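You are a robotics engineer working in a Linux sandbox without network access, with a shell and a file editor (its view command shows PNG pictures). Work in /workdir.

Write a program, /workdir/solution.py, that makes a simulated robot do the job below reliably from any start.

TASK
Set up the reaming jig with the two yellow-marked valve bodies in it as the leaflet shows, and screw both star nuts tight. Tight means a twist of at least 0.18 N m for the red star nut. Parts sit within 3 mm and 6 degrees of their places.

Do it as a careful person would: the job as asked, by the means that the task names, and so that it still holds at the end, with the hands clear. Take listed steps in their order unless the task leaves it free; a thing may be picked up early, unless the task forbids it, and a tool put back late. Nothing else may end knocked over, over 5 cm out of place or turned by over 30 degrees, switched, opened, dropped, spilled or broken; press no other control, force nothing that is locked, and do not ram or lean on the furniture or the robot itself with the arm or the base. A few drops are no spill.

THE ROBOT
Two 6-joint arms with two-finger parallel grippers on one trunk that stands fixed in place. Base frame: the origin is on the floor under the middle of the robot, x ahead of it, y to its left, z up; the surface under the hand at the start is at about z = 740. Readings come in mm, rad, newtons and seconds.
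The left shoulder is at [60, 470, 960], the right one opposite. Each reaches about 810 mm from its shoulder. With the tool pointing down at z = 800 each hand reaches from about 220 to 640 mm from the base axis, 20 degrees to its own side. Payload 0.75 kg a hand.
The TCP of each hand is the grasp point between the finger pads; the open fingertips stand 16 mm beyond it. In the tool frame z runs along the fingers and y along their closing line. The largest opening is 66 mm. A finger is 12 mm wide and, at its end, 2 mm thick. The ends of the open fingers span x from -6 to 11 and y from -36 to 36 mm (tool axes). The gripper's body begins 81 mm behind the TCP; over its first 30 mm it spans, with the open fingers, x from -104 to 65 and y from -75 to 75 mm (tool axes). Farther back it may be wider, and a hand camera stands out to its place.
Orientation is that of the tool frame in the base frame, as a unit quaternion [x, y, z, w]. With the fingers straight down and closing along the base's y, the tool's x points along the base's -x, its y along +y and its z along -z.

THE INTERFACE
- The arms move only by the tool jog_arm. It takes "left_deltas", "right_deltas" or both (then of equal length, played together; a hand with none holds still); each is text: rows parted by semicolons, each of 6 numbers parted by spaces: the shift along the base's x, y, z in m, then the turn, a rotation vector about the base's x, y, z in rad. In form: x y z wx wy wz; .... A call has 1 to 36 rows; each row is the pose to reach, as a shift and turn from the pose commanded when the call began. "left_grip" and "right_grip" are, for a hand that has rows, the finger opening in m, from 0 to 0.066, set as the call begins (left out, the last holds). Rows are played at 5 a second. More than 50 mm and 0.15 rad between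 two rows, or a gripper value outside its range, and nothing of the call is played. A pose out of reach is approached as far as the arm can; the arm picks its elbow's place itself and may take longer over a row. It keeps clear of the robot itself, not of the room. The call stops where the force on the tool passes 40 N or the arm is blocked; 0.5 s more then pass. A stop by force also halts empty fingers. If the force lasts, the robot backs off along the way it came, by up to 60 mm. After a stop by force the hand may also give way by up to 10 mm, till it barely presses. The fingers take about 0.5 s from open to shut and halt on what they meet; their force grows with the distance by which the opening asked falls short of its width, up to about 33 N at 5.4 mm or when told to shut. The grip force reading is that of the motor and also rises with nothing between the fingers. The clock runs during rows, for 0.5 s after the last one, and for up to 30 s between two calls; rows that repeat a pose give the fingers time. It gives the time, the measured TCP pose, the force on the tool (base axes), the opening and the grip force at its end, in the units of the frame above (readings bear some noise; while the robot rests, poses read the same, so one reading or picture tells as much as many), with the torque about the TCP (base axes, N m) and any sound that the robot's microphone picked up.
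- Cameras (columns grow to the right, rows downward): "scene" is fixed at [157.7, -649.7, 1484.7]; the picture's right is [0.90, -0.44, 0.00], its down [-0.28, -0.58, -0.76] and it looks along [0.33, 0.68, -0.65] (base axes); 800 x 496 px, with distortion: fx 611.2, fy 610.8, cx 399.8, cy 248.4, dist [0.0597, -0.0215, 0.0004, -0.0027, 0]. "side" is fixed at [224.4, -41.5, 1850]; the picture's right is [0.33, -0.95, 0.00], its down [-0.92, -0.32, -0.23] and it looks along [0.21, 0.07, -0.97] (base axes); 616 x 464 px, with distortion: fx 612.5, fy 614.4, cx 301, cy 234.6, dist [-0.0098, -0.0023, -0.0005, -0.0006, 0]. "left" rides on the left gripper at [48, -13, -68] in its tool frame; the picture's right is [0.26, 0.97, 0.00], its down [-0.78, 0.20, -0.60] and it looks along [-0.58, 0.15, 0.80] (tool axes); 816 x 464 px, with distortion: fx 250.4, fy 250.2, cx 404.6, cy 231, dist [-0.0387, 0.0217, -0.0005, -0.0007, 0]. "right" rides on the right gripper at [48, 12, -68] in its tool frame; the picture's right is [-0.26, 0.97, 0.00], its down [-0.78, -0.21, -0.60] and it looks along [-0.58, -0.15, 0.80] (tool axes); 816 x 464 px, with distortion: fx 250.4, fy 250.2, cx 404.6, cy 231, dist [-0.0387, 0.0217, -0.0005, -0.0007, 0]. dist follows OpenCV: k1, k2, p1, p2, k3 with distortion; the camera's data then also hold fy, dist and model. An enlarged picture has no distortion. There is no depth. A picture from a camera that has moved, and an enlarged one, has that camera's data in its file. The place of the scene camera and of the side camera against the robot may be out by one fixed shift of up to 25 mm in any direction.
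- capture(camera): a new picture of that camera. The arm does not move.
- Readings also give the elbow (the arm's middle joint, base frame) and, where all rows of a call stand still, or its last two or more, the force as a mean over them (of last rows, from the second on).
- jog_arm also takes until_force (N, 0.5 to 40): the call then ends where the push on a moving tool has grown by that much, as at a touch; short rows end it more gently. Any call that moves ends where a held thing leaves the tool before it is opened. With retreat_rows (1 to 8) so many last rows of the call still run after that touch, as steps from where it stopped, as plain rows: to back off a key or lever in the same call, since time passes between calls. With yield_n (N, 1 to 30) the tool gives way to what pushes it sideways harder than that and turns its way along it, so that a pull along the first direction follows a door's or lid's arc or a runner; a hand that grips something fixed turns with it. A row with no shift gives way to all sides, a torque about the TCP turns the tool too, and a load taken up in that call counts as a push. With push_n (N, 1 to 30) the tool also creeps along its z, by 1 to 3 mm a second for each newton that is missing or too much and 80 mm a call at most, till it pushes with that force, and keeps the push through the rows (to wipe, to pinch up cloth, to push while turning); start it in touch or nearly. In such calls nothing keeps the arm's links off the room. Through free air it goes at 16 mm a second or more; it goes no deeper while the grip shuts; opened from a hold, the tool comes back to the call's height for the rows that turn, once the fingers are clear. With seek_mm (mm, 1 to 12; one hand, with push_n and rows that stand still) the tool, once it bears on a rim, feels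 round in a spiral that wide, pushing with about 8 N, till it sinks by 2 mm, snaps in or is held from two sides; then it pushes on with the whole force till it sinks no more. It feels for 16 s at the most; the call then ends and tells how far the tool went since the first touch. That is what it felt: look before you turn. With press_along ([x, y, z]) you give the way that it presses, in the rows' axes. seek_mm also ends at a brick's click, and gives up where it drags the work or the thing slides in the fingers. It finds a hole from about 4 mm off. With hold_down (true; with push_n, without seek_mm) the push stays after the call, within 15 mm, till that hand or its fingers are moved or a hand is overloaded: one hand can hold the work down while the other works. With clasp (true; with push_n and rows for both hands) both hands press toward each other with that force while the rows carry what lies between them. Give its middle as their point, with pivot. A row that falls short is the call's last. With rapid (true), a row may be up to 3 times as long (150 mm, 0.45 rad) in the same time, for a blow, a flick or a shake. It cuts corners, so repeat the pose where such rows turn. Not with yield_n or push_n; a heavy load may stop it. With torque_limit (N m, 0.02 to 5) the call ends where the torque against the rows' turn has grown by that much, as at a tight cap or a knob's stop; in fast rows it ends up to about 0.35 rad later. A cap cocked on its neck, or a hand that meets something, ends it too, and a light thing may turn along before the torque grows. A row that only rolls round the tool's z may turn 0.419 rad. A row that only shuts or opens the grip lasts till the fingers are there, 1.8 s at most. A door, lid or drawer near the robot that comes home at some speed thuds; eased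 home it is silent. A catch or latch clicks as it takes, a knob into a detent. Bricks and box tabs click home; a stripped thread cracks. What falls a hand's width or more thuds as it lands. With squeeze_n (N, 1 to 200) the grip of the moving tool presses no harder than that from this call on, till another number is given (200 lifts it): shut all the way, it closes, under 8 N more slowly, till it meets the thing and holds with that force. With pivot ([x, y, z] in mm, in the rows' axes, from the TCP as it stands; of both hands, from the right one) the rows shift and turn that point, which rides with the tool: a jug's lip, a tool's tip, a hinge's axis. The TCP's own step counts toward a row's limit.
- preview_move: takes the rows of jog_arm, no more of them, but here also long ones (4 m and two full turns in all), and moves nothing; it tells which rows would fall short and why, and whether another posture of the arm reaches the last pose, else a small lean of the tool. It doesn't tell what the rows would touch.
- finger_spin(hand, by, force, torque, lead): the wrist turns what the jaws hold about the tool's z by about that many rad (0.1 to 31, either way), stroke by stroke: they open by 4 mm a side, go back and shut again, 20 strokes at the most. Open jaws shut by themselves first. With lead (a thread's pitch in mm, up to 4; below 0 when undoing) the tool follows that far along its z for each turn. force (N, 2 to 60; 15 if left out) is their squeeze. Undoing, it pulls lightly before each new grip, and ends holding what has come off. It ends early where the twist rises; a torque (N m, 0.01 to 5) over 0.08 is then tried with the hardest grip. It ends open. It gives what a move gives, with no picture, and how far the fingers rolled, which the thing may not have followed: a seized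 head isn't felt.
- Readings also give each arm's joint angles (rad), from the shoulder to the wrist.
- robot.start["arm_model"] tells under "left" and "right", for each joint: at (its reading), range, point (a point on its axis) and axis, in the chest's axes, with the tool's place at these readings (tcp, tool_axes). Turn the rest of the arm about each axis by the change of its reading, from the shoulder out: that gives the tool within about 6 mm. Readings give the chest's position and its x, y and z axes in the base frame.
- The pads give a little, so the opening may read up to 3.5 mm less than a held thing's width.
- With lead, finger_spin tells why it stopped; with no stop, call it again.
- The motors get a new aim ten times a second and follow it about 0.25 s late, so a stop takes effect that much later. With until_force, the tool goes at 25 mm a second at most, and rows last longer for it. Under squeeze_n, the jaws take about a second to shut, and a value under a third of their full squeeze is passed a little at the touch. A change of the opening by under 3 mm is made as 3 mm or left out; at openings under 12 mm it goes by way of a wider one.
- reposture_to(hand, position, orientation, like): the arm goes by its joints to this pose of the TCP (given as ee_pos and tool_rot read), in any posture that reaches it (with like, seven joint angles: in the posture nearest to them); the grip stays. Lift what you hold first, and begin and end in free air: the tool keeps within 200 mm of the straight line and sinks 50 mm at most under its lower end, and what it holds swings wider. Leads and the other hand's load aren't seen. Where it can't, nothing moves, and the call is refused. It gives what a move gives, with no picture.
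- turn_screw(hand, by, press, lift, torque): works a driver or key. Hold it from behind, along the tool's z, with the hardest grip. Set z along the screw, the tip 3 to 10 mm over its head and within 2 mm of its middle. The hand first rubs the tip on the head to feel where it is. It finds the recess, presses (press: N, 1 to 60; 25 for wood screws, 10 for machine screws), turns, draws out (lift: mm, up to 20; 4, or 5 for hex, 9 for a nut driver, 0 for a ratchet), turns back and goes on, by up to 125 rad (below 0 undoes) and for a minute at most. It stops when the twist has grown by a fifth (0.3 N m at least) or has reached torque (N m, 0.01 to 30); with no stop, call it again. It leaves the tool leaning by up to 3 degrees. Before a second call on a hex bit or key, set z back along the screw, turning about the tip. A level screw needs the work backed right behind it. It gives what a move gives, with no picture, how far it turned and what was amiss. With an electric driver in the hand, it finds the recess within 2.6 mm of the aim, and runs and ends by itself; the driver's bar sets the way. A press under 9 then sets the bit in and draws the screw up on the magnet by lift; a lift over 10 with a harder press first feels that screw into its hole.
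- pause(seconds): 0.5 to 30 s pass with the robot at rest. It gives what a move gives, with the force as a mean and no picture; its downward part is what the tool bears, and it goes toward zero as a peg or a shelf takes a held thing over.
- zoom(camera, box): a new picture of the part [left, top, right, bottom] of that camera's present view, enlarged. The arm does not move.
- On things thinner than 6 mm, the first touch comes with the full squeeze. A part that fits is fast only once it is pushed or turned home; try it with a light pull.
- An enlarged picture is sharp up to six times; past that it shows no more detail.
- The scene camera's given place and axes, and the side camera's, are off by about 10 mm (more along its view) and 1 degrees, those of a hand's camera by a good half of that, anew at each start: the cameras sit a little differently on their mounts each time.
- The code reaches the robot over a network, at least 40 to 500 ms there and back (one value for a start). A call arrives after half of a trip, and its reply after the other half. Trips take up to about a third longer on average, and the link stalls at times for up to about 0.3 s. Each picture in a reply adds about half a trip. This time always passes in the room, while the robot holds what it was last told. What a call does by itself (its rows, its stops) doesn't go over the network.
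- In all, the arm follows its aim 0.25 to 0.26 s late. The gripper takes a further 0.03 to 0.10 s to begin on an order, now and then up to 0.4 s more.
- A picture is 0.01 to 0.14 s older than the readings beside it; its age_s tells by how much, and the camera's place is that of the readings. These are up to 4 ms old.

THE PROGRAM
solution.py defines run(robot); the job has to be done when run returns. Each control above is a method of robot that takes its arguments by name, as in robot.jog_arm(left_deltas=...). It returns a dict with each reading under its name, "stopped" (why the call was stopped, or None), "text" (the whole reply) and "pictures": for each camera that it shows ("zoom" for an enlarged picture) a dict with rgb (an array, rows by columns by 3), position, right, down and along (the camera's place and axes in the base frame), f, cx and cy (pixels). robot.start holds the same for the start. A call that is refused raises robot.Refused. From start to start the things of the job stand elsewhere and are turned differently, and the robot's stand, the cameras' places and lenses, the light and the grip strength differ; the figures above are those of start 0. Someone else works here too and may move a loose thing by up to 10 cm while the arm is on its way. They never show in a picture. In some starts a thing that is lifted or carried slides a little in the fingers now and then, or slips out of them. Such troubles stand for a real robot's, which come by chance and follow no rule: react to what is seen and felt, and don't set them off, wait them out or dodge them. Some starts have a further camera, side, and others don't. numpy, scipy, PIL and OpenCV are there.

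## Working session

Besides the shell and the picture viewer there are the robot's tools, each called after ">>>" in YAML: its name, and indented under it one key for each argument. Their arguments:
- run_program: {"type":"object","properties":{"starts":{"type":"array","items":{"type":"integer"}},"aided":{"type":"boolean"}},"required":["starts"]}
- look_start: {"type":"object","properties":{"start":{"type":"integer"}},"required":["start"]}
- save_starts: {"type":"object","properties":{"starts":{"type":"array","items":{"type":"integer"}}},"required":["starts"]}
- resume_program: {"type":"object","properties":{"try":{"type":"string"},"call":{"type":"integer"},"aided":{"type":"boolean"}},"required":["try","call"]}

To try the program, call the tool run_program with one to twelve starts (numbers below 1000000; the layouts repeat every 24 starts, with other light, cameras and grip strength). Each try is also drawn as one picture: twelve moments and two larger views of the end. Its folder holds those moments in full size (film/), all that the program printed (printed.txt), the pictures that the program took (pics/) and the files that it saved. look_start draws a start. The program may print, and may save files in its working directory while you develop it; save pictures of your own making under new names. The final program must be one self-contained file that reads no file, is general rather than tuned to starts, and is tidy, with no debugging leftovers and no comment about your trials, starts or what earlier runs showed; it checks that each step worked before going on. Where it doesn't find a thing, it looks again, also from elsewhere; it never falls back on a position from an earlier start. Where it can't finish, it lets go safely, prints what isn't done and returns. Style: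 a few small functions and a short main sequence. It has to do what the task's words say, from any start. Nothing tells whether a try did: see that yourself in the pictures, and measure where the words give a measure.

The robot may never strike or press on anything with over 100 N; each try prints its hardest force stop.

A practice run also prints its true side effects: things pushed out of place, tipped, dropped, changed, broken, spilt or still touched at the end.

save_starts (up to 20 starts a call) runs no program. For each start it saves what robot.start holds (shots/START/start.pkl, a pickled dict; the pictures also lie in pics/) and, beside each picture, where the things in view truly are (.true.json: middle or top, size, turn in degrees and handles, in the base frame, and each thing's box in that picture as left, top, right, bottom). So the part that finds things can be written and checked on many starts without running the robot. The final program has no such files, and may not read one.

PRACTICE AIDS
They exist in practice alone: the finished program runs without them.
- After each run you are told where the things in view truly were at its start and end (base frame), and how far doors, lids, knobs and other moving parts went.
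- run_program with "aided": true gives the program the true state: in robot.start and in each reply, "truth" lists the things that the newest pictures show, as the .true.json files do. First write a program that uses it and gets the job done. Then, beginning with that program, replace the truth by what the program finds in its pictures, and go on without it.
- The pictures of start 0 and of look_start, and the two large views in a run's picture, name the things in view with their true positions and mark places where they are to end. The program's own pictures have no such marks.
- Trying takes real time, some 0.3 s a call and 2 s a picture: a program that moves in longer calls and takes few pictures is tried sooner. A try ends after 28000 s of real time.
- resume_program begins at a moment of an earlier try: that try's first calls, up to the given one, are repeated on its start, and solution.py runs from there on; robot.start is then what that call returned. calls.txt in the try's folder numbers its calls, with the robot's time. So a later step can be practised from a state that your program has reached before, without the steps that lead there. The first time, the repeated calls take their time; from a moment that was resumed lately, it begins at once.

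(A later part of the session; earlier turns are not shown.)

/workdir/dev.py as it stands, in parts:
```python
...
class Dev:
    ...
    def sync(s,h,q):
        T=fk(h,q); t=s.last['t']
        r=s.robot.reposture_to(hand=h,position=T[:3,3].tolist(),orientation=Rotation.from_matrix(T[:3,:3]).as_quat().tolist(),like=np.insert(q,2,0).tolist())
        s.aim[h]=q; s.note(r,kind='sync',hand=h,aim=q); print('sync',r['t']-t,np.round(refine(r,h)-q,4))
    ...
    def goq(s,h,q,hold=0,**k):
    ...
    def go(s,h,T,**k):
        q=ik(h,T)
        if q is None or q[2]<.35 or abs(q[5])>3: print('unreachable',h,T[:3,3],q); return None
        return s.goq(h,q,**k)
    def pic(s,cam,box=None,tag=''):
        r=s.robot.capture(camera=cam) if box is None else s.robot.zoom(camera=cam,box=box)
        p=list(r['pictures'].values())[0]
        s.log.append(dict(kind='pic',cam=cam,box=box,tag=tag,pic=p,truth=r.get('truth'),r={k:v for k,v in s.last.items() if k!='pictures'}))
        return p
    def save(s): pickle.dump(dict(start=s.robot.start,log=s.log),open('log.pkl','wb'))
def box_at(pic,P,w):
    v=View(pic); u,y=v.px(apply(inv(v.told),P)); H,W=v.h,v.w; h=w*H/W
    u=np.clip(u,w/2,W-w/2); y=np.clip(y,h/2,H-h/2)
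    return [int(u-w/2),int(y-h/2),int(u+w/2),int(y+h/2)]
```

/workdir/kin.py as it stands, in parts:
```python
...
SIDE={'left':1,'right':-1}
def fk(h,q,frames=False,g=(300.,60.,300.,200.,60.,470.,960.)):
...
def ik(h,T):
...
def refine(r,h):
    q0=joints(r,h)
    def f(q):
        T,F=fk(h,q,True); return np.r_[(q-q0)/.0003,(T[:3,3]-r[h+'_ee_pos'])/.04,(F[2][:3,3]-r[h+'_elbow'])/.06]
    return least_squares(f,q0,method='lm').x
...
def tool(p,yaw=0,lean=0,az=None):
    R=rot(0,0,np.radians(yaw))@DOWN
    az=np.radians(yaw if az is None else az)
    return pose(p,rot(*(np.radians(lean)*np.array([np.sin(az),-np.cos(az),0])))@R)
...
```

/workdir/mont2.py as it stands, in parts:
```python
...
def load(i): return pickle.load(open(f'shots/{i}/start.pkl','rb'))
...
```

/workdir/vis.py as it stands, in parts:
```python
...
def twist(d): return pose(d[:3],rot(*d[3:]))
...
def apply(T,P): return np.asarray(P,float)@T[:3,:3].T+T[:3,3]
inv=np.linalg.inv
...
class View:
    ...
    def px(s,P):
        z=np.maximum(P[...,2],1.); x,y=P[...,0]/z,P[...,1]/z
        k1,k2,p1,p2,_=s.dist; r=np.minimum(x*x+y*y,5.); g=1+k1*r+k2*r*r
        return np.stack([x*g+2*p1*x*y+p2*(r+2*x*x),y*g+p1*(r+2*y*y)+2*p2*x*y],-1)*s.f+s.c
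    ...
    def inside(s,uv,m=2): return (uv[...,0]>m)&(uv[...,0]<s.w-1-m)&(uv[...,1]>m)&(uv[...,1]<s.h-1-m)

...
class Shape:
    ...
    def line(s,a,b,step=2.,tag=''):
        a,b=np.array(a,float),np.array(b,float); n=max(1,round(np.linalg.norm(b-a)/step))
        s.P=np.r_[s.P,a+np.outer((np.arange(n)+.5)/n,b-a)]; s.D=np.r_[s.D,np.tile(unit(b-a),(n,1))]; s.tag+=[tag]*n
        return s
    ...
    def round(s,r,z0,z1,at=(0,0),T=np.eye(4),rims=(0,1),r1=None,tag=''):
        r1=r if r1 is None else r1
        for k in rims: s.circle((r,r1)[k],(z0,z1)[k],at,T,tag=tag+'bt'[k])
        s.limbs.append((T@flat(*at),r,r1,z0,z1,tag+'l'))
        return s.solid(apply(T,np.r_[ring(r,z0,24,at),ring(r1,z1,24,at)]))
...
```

View /workdir/view/a.png

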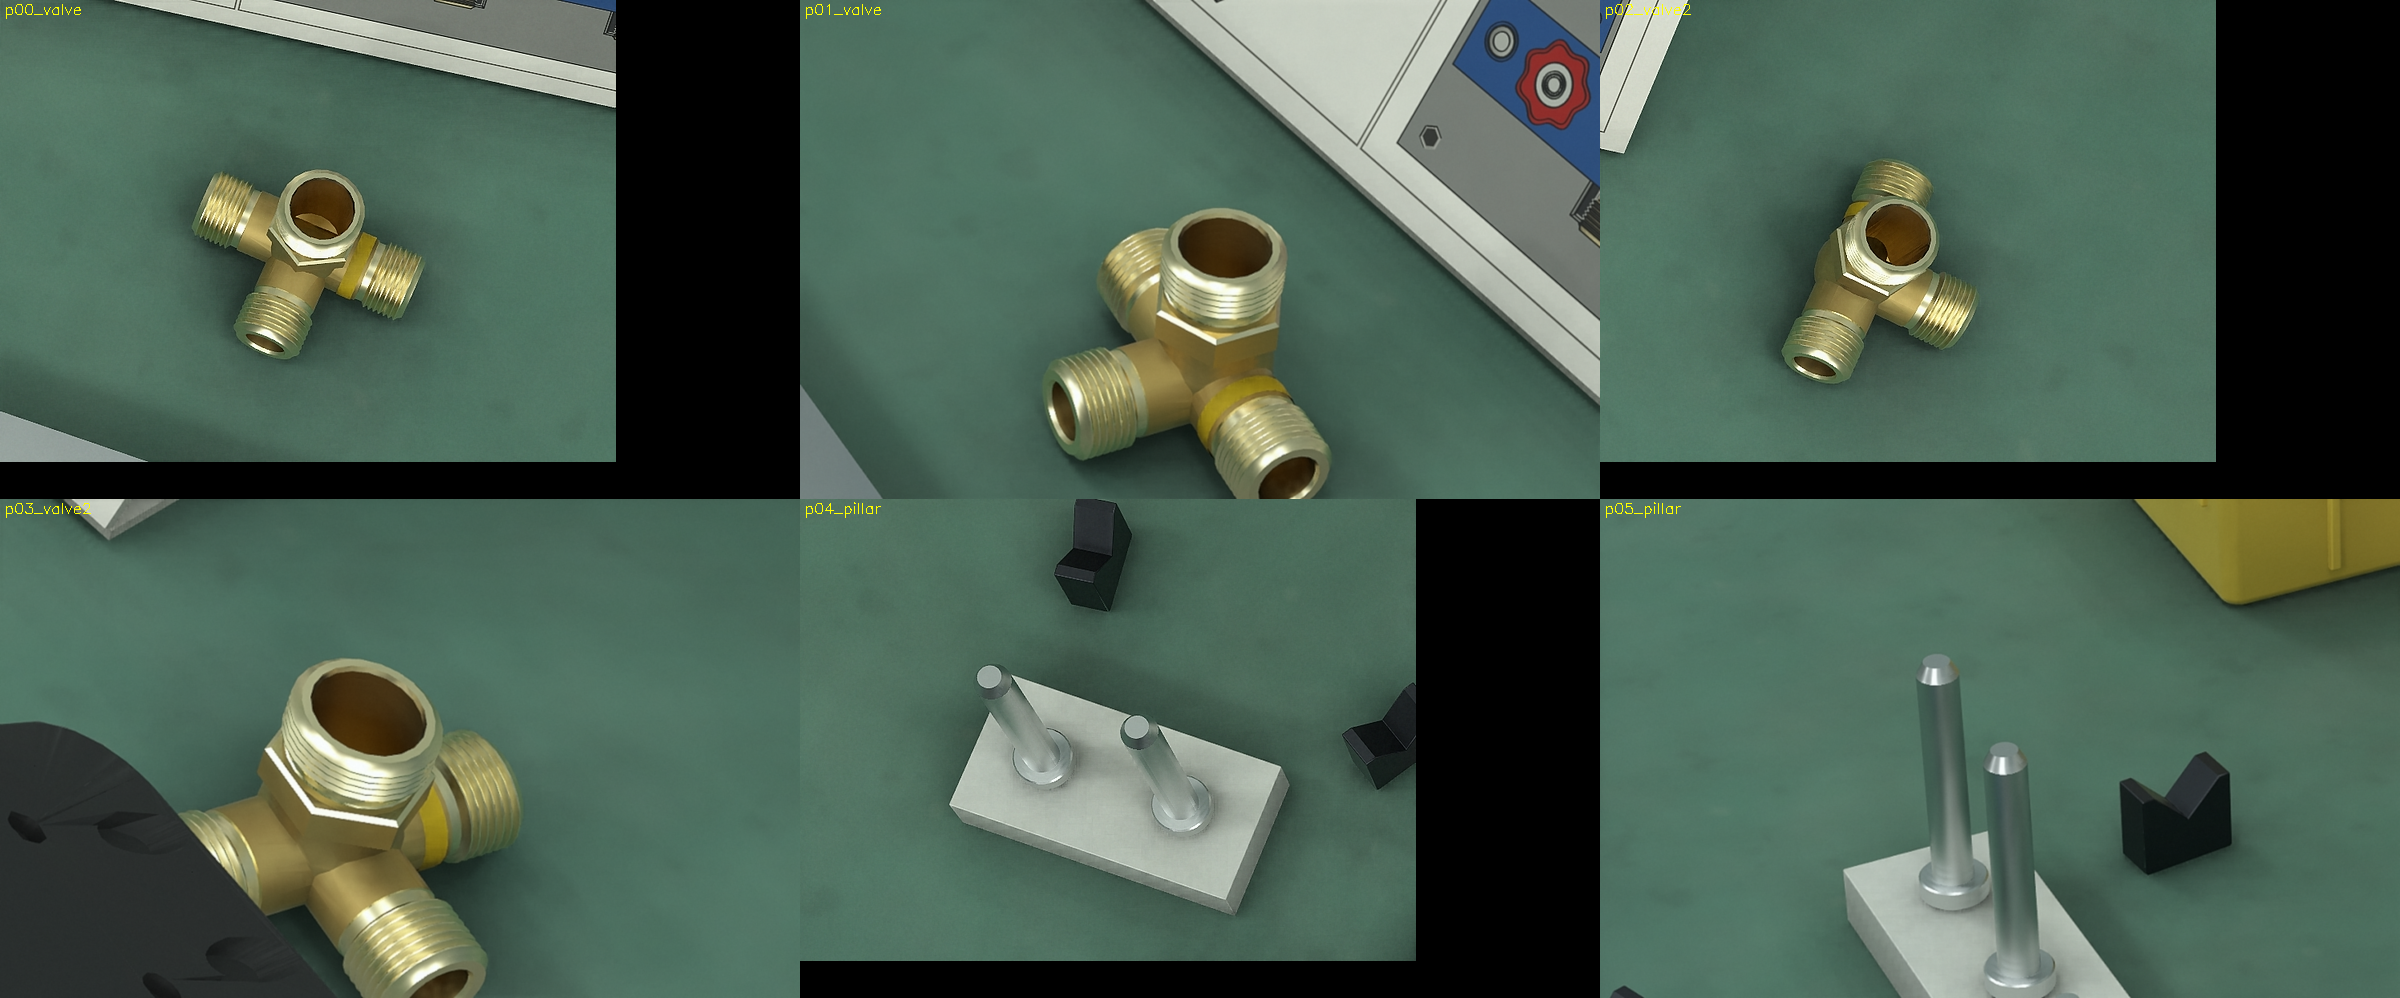

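```bash
cd /workdir && python - <<'EOF'
import cv2,glob,numpy as np
def M(out,ids,nc,k=1.):
    ims=[]
    for i in ids:
        f=glob.glob(f'view/p{i:02d}_*')[0]; im=cv2.imread(f)[::-1,::-1].copy(); im=cv2.resize(im,None,fx=k,fy=k,interpolation=cv2.INTER_AREA); cv2.putText(im,f[5:-4],(4,14),0,.5,(0,255,255),1); ims.append(im)
    cv2.imwrite(out,np.vstack([np.hstack(ims[j:j+nc]) for j in range(0,len(ims),nc)]))
M('view/a.png',[6,7,12,13,14,16],2)
M('view/b.png',[21,23,31,35,37,32],2)
EOF
```

```text
Traceback (most recent call last):
  File "<stdin>", line 7, in <module>
  File "<stdin>", line 6, in M
ValueError: all the input array dimensions except for the concatenation axis must match exactly, but along dimension 0, the array at index 0 has size 464 and the array at index 1 has size 459
```

View /workdir/view/a.png

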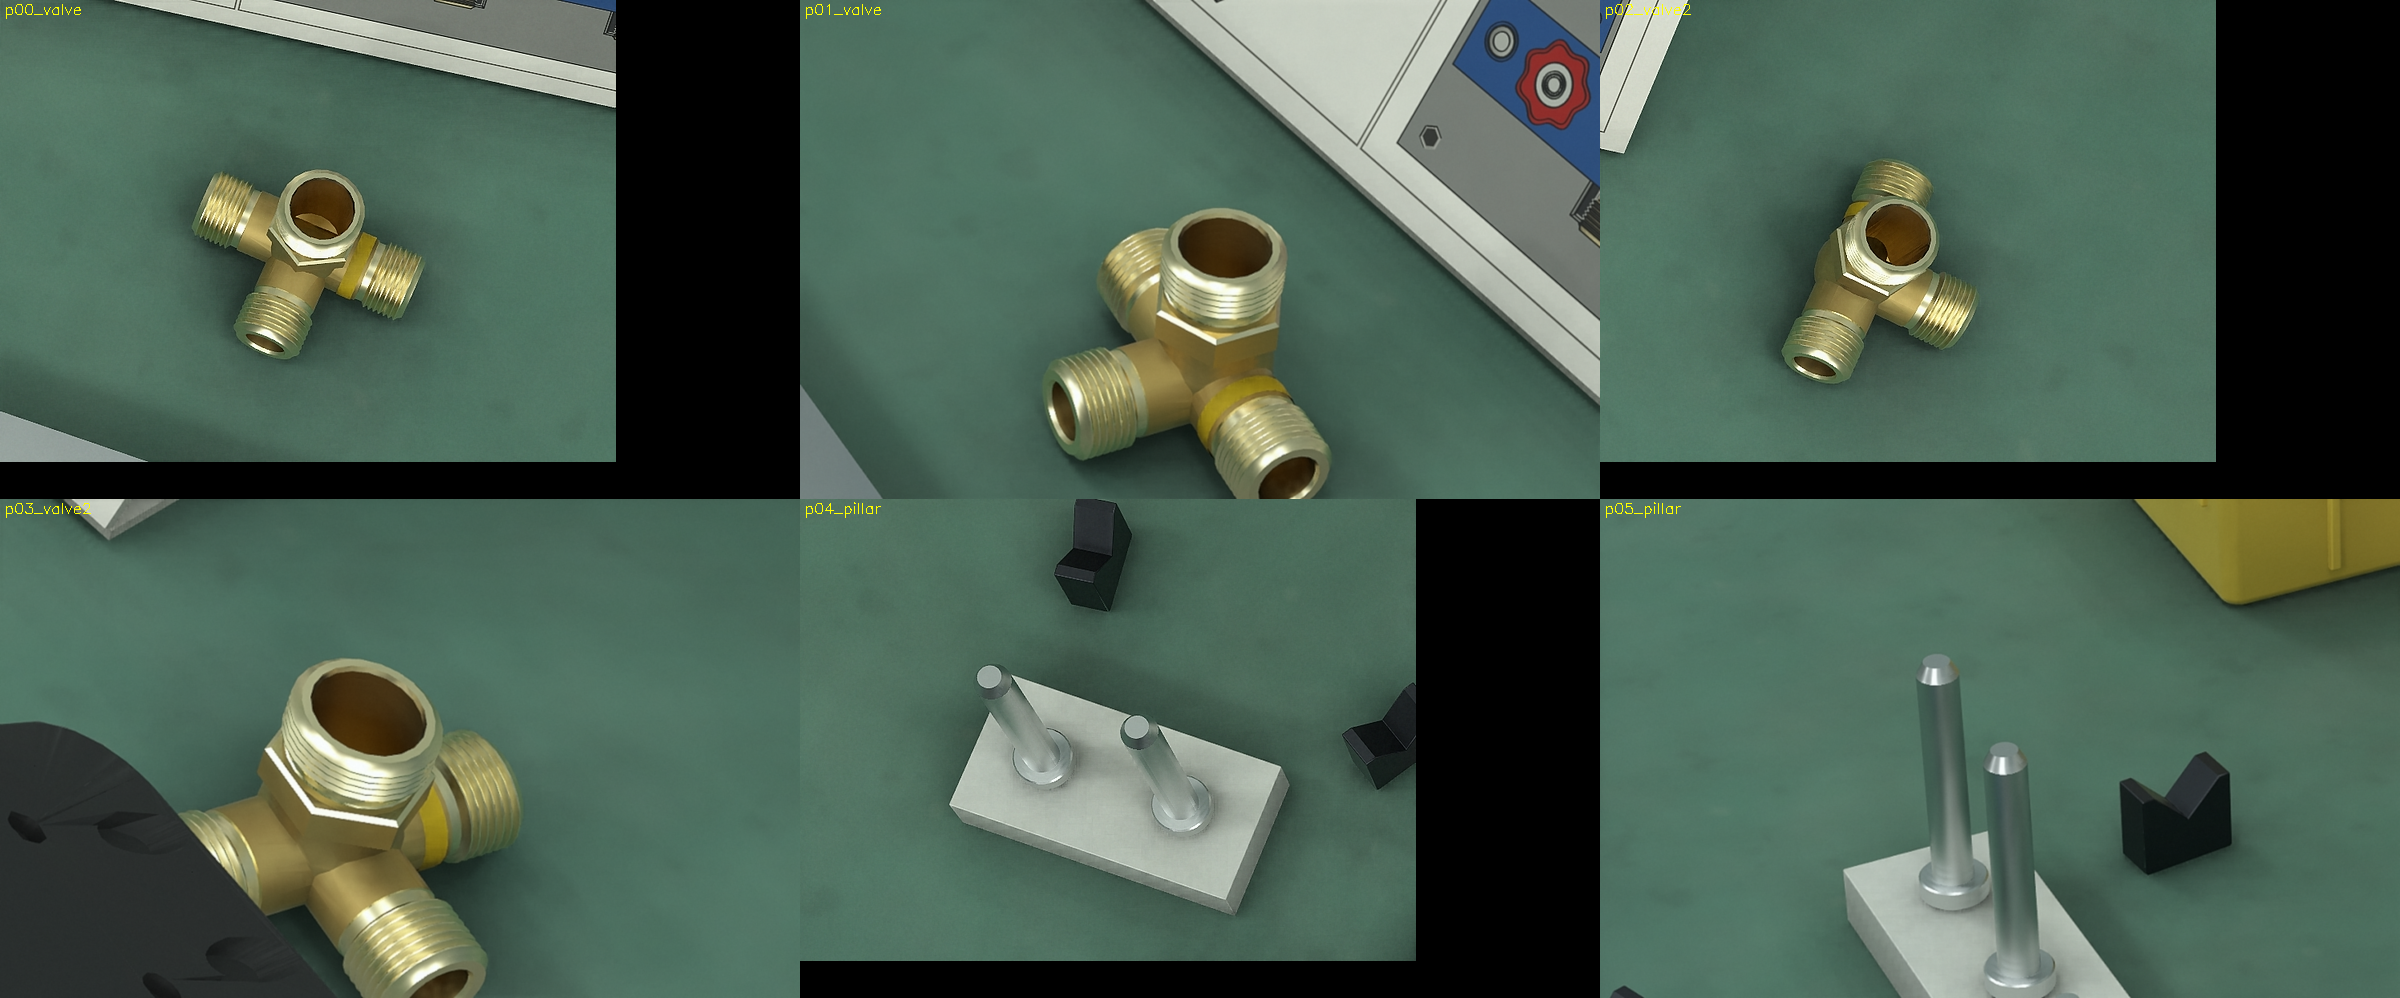

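View /workdir/view/b.png

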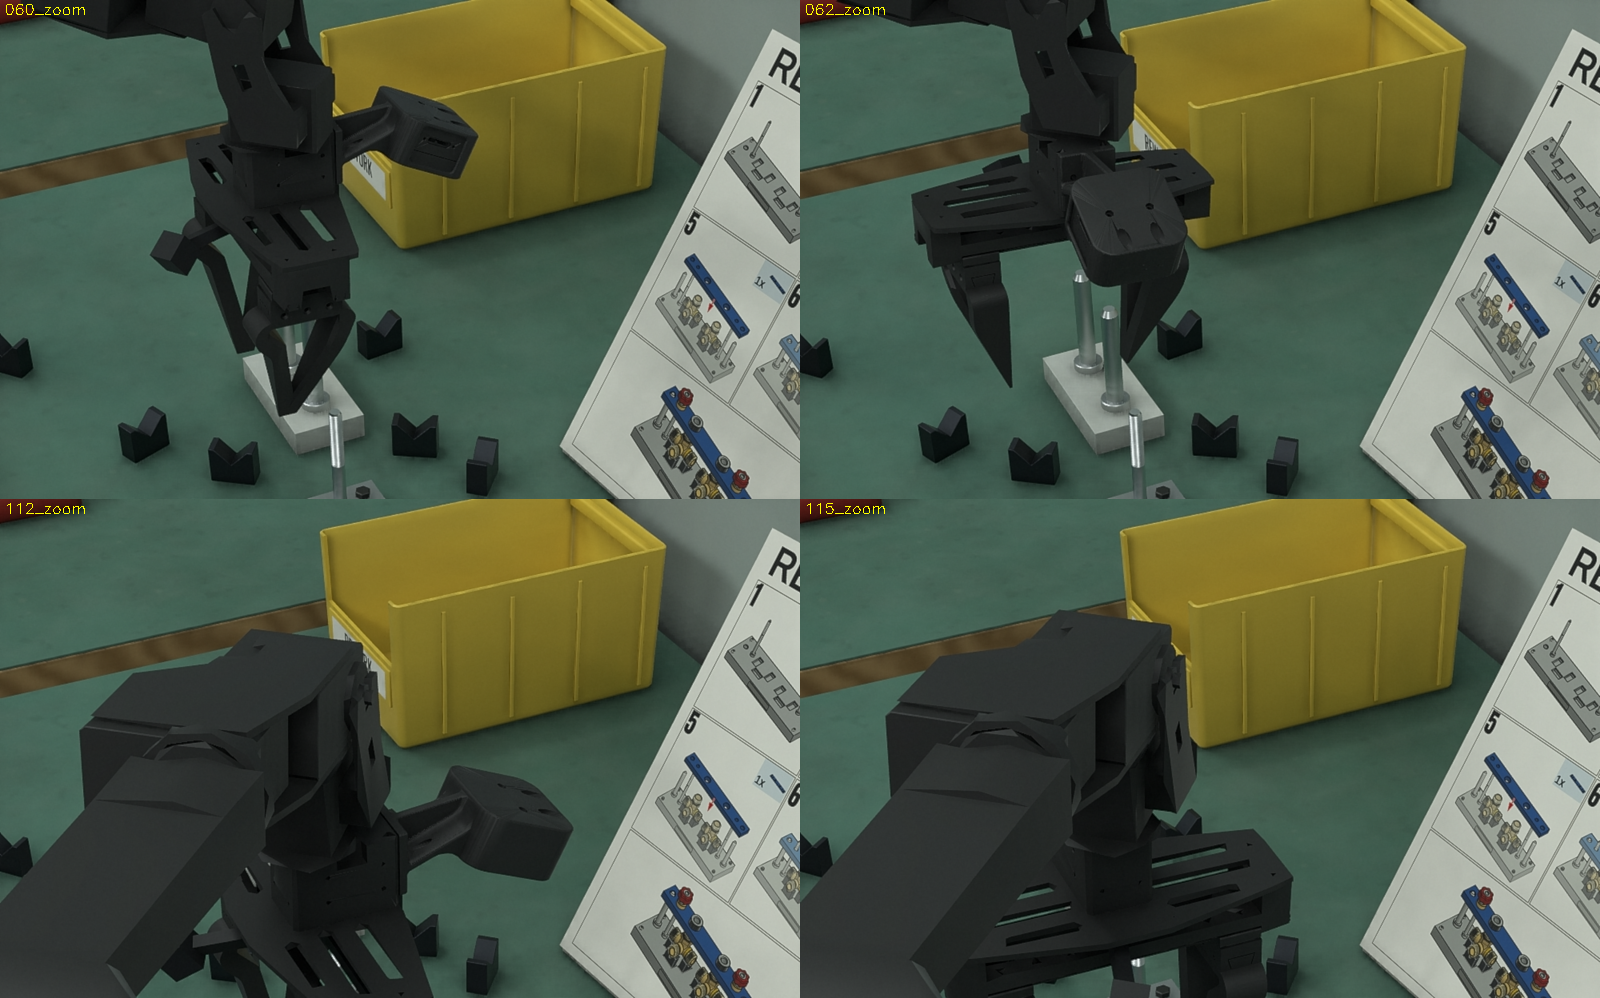

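```bash
cd /workdir && cat > mm.py <<'EOF'
import cv2,glob,numpy as np
def tile(out,ims,nc,k=1.,names=None):
    ims=[cv2.resize(np.ascontiguousarray(i),None,fx=k,fy=k,interpolation=cv2.INTER_AREA) for i in ims]
    h=max(i.shape[0] for i in ims); w=max(i.shape[1] for i in ims); o=np.zeros((h*((len(ims)+nc-1)//nc),w*nc,3),np.uint8)
    for j,i in enumerate(ims):
        if names: cv2.putText(i,str(names[j]),(4,14),0,.5,(0,255,255),1)
        o[j//nc*h:j//nc*h+i.shape[0],j%nc*w:j%nc*w+i.shape[1]]=i
    cv2.imwrite(out,o)
def M(out,ids,nc,k=1.):
    fs=[glob.glob(f'view/p{i:02d}_*')[0] for i in ids]
    tile(out,[cv2.imread(f)[::-1,::-1] for f in fs],nc,k,[f[5:-4] for f in fs])
EOF
rm view/a.png view/b.png; python -c "
from mm import *
M('view/a.png',[6,7,12,13,14,16],2)
M('view/b.png',[21,23,31,35,37,32],2)"
```

```text
(no output)
```

View /workdir/view/a.png

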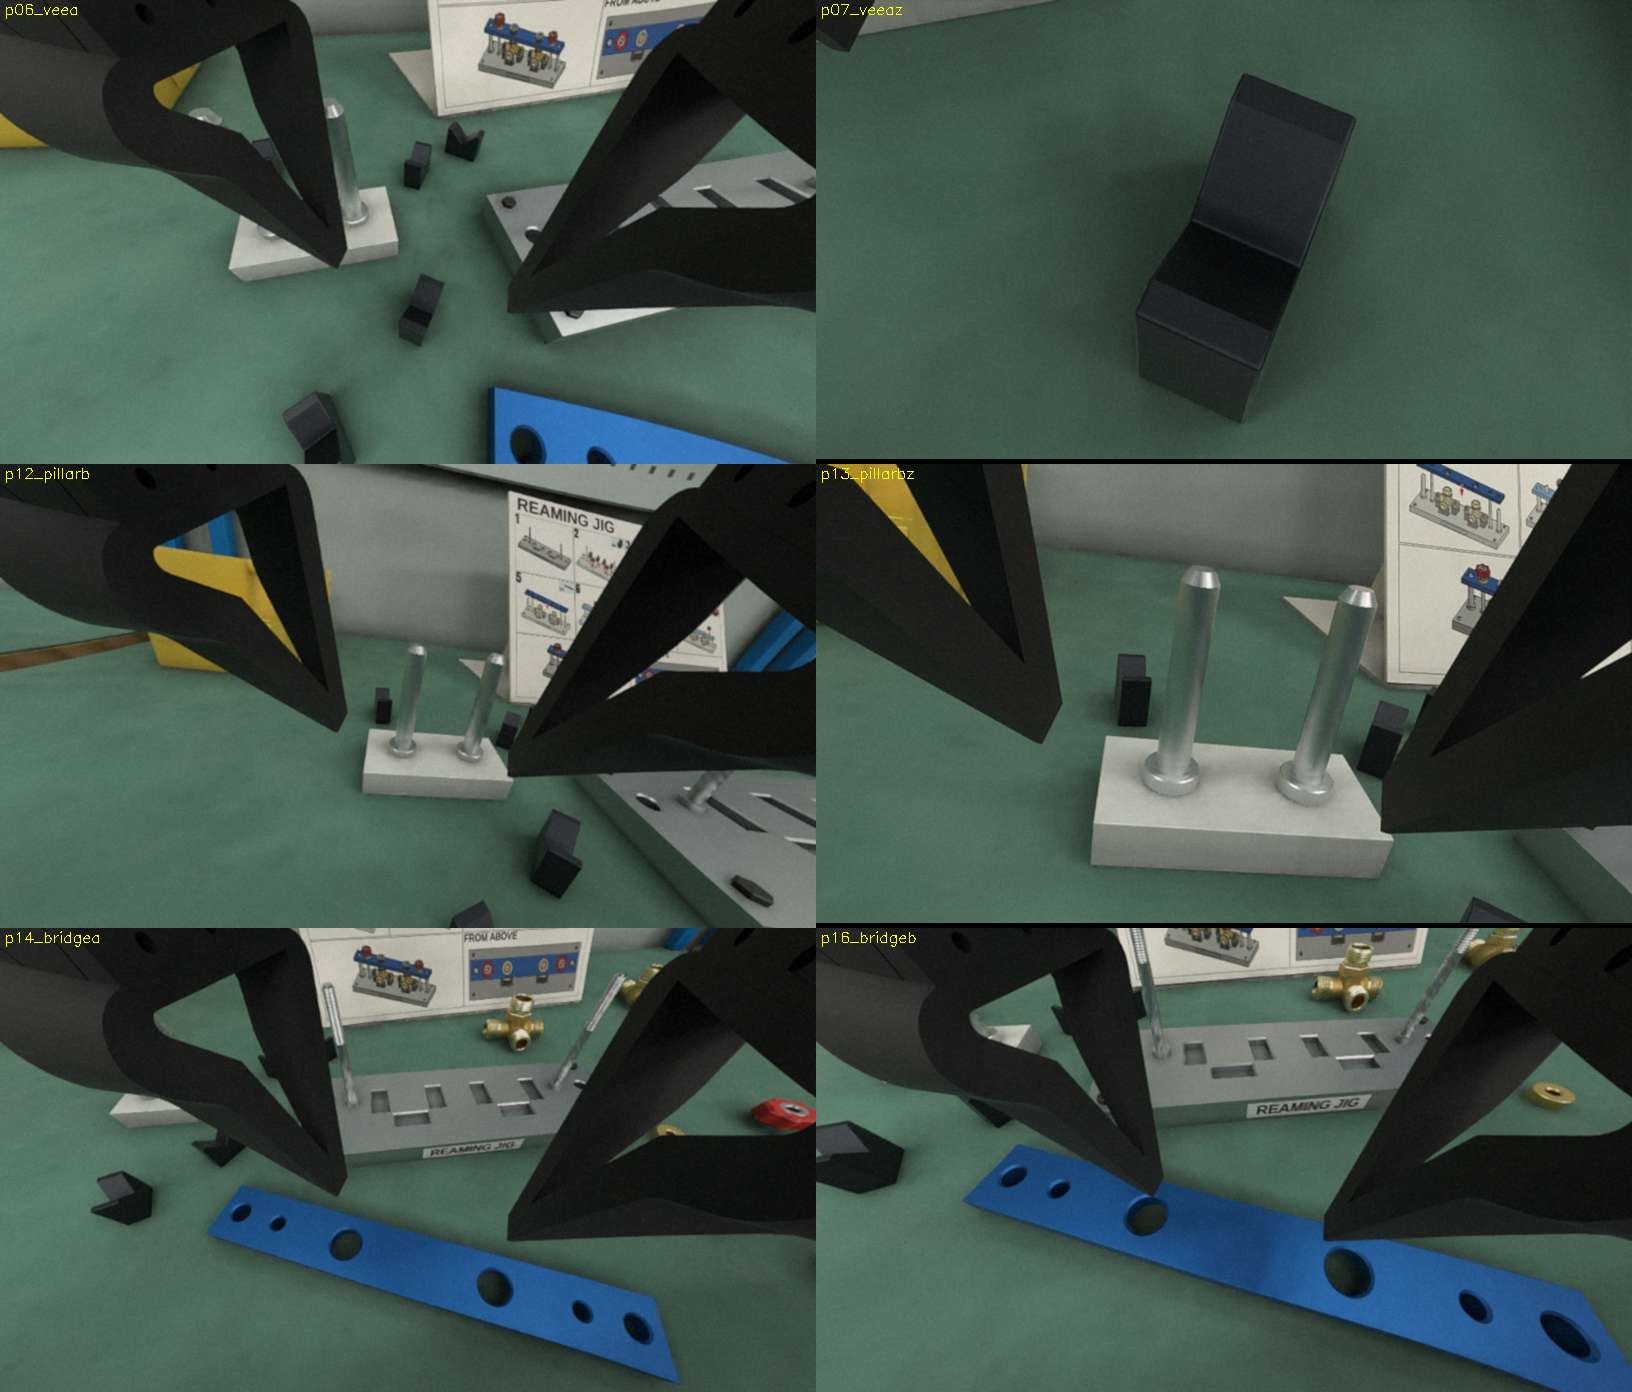

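View /workdir/view/b.png

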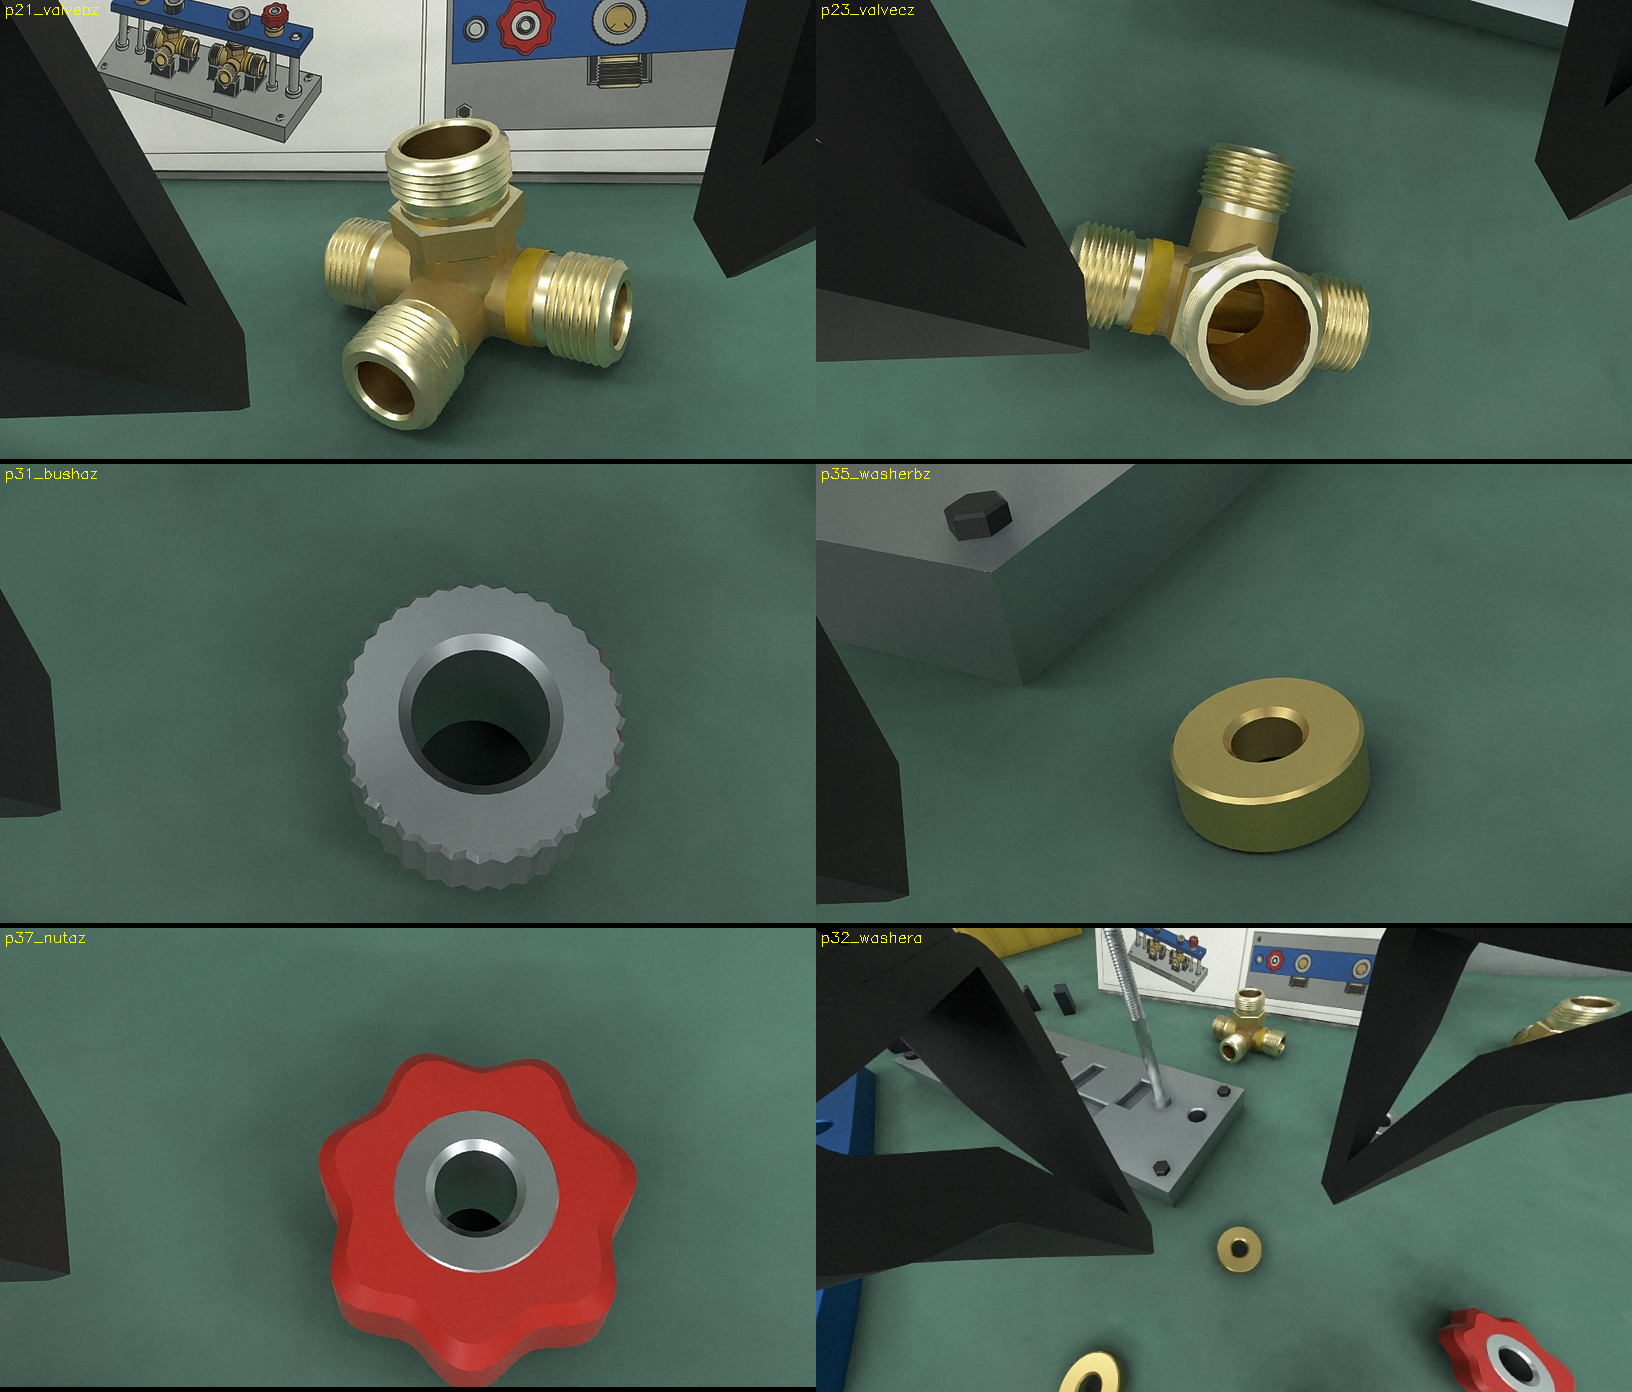

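```bash
cd /workdir && cat > solution.py <<'EOF'
import sys; sys.path.insert(0,'/workdir')
from dev import *
def run(robot):
    d=Dev(robot); t0=time.time()
    park={h:ik(h,tool([300,480*SIDE[h],1000])) for h in SIDE}
    for h in SIDE: d.sync(h,park[h])
    S=robot.start['pictures']
    for n,h,P,az in(('bush','right',(519,-195,751),45),('nut','right',(409,-257,750),80),('vee','left',(440,266,753),-100)):
        u=np.array([np.cos(np.radians(az)),np.sin(np.radians(az)),0])
        T=tool([P[0],P[1],795]-u*45,az,35,az); U=T.copy(); U[2,3]=920
        if d.go(h,U) and d.go(h,T,hold=1):
            p=d.pic(h,tag=n); d.pic(h,box_at(p,P,150),tag=n+'z'); d.go(h,U)
        d.goq(h,park[h])
    for h in SIDE:
        q=np.array([.3,.3,1.75,0,-.75,0]); P=fk(h,q); print(P.round(2))
        for g,rolls in((66,range(-165,166,30)),(0,(165,135,90,45,0))):
            for roll in rolls if h=='left' else rolls[::3]:
                q=q.copy(); q[5]=np.radians(roll); d.goq(h,q,grip=g,hold=3)
                d.pic('side',box_at(S['side'],apply(fk(h,q),[0,0,-85]),230),tag='hand')
        d.goq(h,park[h],grip=66)
    d.save()
EOF
python - <<'EOF'
import sys; sys.path.insert(0,'/workdir')
from dev import *
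import pickle
S=pickle.load(open('/workdir/shots/0/start.pkl','rb'))
for h in SIDE:
    q=np.array([.3,.3,1.75,0,-.75,0]); print(fk(h,q).round(2), box_at(S['pictures']['side'],apply(fk(h,q),[0,0,-85]),230))
EOF
```

```text
[[ 2.60000e-01  3.00000e-01  9.20000e-01  6.37880e+02]
 [-8.00000e-02  9.60000e-01 -2.80000e-01  2.91240e+02]
 [-9.60000e-01  0.00000e+00  2.70000e-01  1.14405e+03]
 [ 0.00000e+00  0.00000e+00  0.00000e+00  1.00000e+00]] [13, 0, 243, 173]
[[ 2.60000e-01 -3.00000e-01  9.20000e-01  6.37880e+02]
 [ 8.00000e-02  9.60000e-01  2.80000e-01 -2.91240e+02]
 [-9.60000e-01  0.00000e+00  2.70000e-01  1.14405e+03]
 [ 0.00000e+00  0.00000e+00  0.00000e+00  1.00000e+00]] [386, 102, 616, 276]
```

```bash
cd /workdir && sed -i 's/q=np.array(\[.3,.3,1.75,0,-.75,0\])/q=np.array([.62,.3,1.9,0,-.85,0])/' solution.py && python - <<'EOF'
import sys; sys.path.insert(0,'/workdir')
from dev import *
import pickle
S=pickle.load(open('/workdir/shots/0/start.pkl','rb'))
for h in SIDE:
    q=np.array([.62,.3,1.9,0,-.85,0]); print(fk(h,q)[:3,2:].round(2).T, box_at(S['pictures']['side'],apply(fk(h,q),[0,0,-85]),230))
EOF
```

```text
[[ 7.90000e-01 -5.70000e-01  2.20000e-01]
 [ 5.35040e+02  1.30870e+02  1.09612e+03]] [89, 59, 319, 232]
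[[ 7.90000e-01  5.70000e-01  2.20000e-01]
 [ 5.35040e+02 -1.30870e+02  1.09612e+03]] [347, 144, 577, 317]
```

>>> run_program:
  starts: [0]

```text
start 0: the program ran to its end; ended at 110 s after 68 calls; force stops 0; side effects: none; picture: runs/008_start0/film.png
truly, at the start (base frame, mm): black vee block middle [440.0, 266.0, 753.0], turned -36.0 degrees; black vee block middle [339.0, 455.0, 753.0], turned -50.0 degrees; black vee block middle [586.0, 361.0, 753.0], turned -173.0 degrees; black vee block middle [396.0, 320.0, 753.0], turned -159.0 degrees; black vee block middle [584.0, 189.0, 753.0], turned -132.0 degrees; black vee block middle [559.0, 239.0, 753.0], turned -32.0 degrees; blue bridge plate middle [321.0, 114.0, 746.0], turned 66.0 degrees; yellow-marked valve body middle [676.0, -318.0, 765.0], turned -8.0 degrees; guide pillar middle [510.0, 345.0, 789.0], turned -90.0 degrees; knurled guide bush middle [519.0, -195.0, 751.0], turned 137.0 degrees; thick brass washer middle [404.0, -147.0, 744.0], turned 130.0 degrees; yellow-marked valve body middle [589.0, -61.0, 765.0], turned -95.0 degrees; guide pillar middle [510.0, 295.0, 789.0], turned -90.0 degrees; knurled guide bush middle [349.0, -209.0, 751.0], turned 164.0 degrees; thick brass washer middle [326.0, -117.0, 744.0], turned 162.0 degrees; red star nut middle [409.0, -257.0, 750.0], turned 25.0 degrees
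truly, at the end (base frame, mm): black vee block middle [440.0, 266.0, 753.0], turned -36.0 degrees; black vee block middle [339.0, 455.0, 753.0], turned -50.0 degrees; black vee block middle [586.0, 361.0, 753.0], turned -173.0 degrees; black vee block middle [396.0, 320.0, 753.0], turned -159.0 degrees; black vee block middle [584.0, 189.0, 753.0], turned -132.0 degrees; black vee block middle [559.0, 239.0, 753.0], turned -32.0 degrees; blue bridge plate middle [321.0, 114.0, 746.0], turned 66.0 degrees; yellow-marked valve body middle [676.0, -318.0, 765.0], turned -8.0 degrees; guide pillar middle [510.0, 345.0, 789.0], turned -90.0 degrees; knurled guide bush middle [519.0, -195.0, 751.0], turned 137.0 degrees; thick brass washer middle [404.0, -147.0, 744.0], turned 130.0 degrees; yellow-marked valve body middle [589.0, -61.0, 765.0], turned -95.0 degrees; guide pillar middle [510.0, 295.0, 789.0], turned -90.0 degrees; knurled guide bush middle [349.0, -209.0, 751.0], turned 164.0 degrees; thick brass washer middle [326.0, -117.0, 744.0], turned 162.0 degrees; red star nut middle [409.0, -257.0, 750.0], turned 25.0 degrees
sync 1.6 [ 0.0033  0.0151 -0.0017  0.0017  0.0036  0.0016]
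sync 2.4 [ 0.0034  0.015   0.0014 -0.0001  0.0024 -0.0004]
[[ 1.80000e-01  5.80000e-01  7.90000e-01  5.35040e+02]
 [-1.30000e-01  8.10000e-01 -5.70000e-01  1.30870e+02]
 [-9.80000e-01  0.00000e+00  2.20000e-01  1.09612e+03]
 [ 0.00000e+00  0.00000e+00  0.00000e+00  1.00000e+00]]
[[ 1.80000e-01 -5.80000e-01  7.90000e-01  5.35040e+02]
 [ 1.30000e-01  8.10000e-01  5.70000e-01 -1.30870e+02]
 [-9.80000e-01  0.00000e+00  2.20000e-01  1.09612e+03]
 [ 0.00000e+00  0.00000e+00  0.00000e+00  1.00000e+00]]
```

```bash
cd /workdir && cat > hull.py <<'EOF'
import pickle
from kin import *
from mm import *
from scipy.optimize import minimize
L=pickle.load(open('runs/008_start0/log.pkl','rb'))
pics=[l for l in L['log'] if l['kind']=='pic']
tile('view/b.png',[pics[i]['pic']['rgb'][::-1,::-1,::-1] for i in(1,3,5)],3,.7)
H=[l for l in pics if l['tag']=='hand']
ims=[]
def hull(sel,h):
    V=[View(l['pic']) for l in sel]; Q=[refine(l['r'],h) for l in sel]
    S=[]
    for v in V:
        g=cv2.GaussianBlur(v.rgb,(0,0),.7).astype(np.float32); S.append(((g[...,1]-g[...,0]<11)&(g.max(2)<95)).astype(np.uint8))
    def carve(d,step):
        G=np.stack(np.meshgrid(np.arange(-125,85,step),np.arange(-85,85,step),np.arange(-170,25,step),indexing='ij'),-1); P=G.reshape(-1,3); idx=np.arange(len(P))
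        F=fk(h,np.r_[Q[0][:5],0])
        for v,q,s in zip(V,Q,S):
            T=inv(v.told)@F@twist(d)@inv(F)@fk(h,q); uv=v.px(apply(T,P[idx])); ins=v.inside(uv,0); i=np.clip(uv.round(),0,[v.w-1,v.h-1]).astype(int)
            idx=idx[~ins|(s[i[:,1],i[:,0]]>0)]
        o=np.zeros(len(P),bool); o[idx]=1
        return o.reshape(G.shape[:3]),G
    return carve
sel=H[:12]; carve=hull(sel,'left')
def cost(x):
    o,G=carve([0,x[0],0,x[1]/100,0,0],2.5); return -(o*np.where(G[...,2]>-75,3,1)).sum()
best=min(([a,b] for a in range(-30,31,6) for b in(-4,0,4)),key=cost)
r=minimize(cost,best,method='Nelder-Mead',options=dict(initial_simplex=[best,np.add(best,[3,0]),np.add(best,[0,2])],maxfev=50)); print(r.x,r.fun)
d=[0,r.x[0],0,r.x[1]/100,0,0]
for s in(H[:12],H[12:17]):
    o,G=hull(s,'left')(d,1.)
    pickle.dump(o,open(f'hull{len(s)}.pkl','wb'))
    for ax,(a0,b0) in((1,(-125,-170)),(0,(-85,-170))):
        im=cv2.resize(255-np.clip(o.sum(ax).T*3+o.any(ax).T*70,0,230).astype(np.uint8),None,fx=4,fy=4,interpolation=cv2.INTER_NEAREST); im=cv2.cvtColor(im,8)
        for a in range(-120,90,10):
            if a>=a0: cv2.line(im,((a-a0)*4+2,0),((a-a0)*4+2,999),(255,150,0) if a%50==0 else (255,220,200),1); cv2.putText(im,str(a),((a-a0)*4-10,12),0,.35,(0,0,255),1)
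        for b in range(-160,30,10): cv2.line(im,(0,(b-b0)*4+2),(999,(b-b0)*4+2),(255,150,0) if b%50==0 else (255,220,200),1); cv2.putText(im,str(b),(0,(b-b0)*4+4),0,.35,(0,0,255),1)
        ims.append(im)
tile('view/a.png',ims[:2]+ims[3:],3,.9)
EOF
rm view/a.png view/b.png; python hull.py
```

```text
[13.98568681 -3.11302057] -33531.0
```

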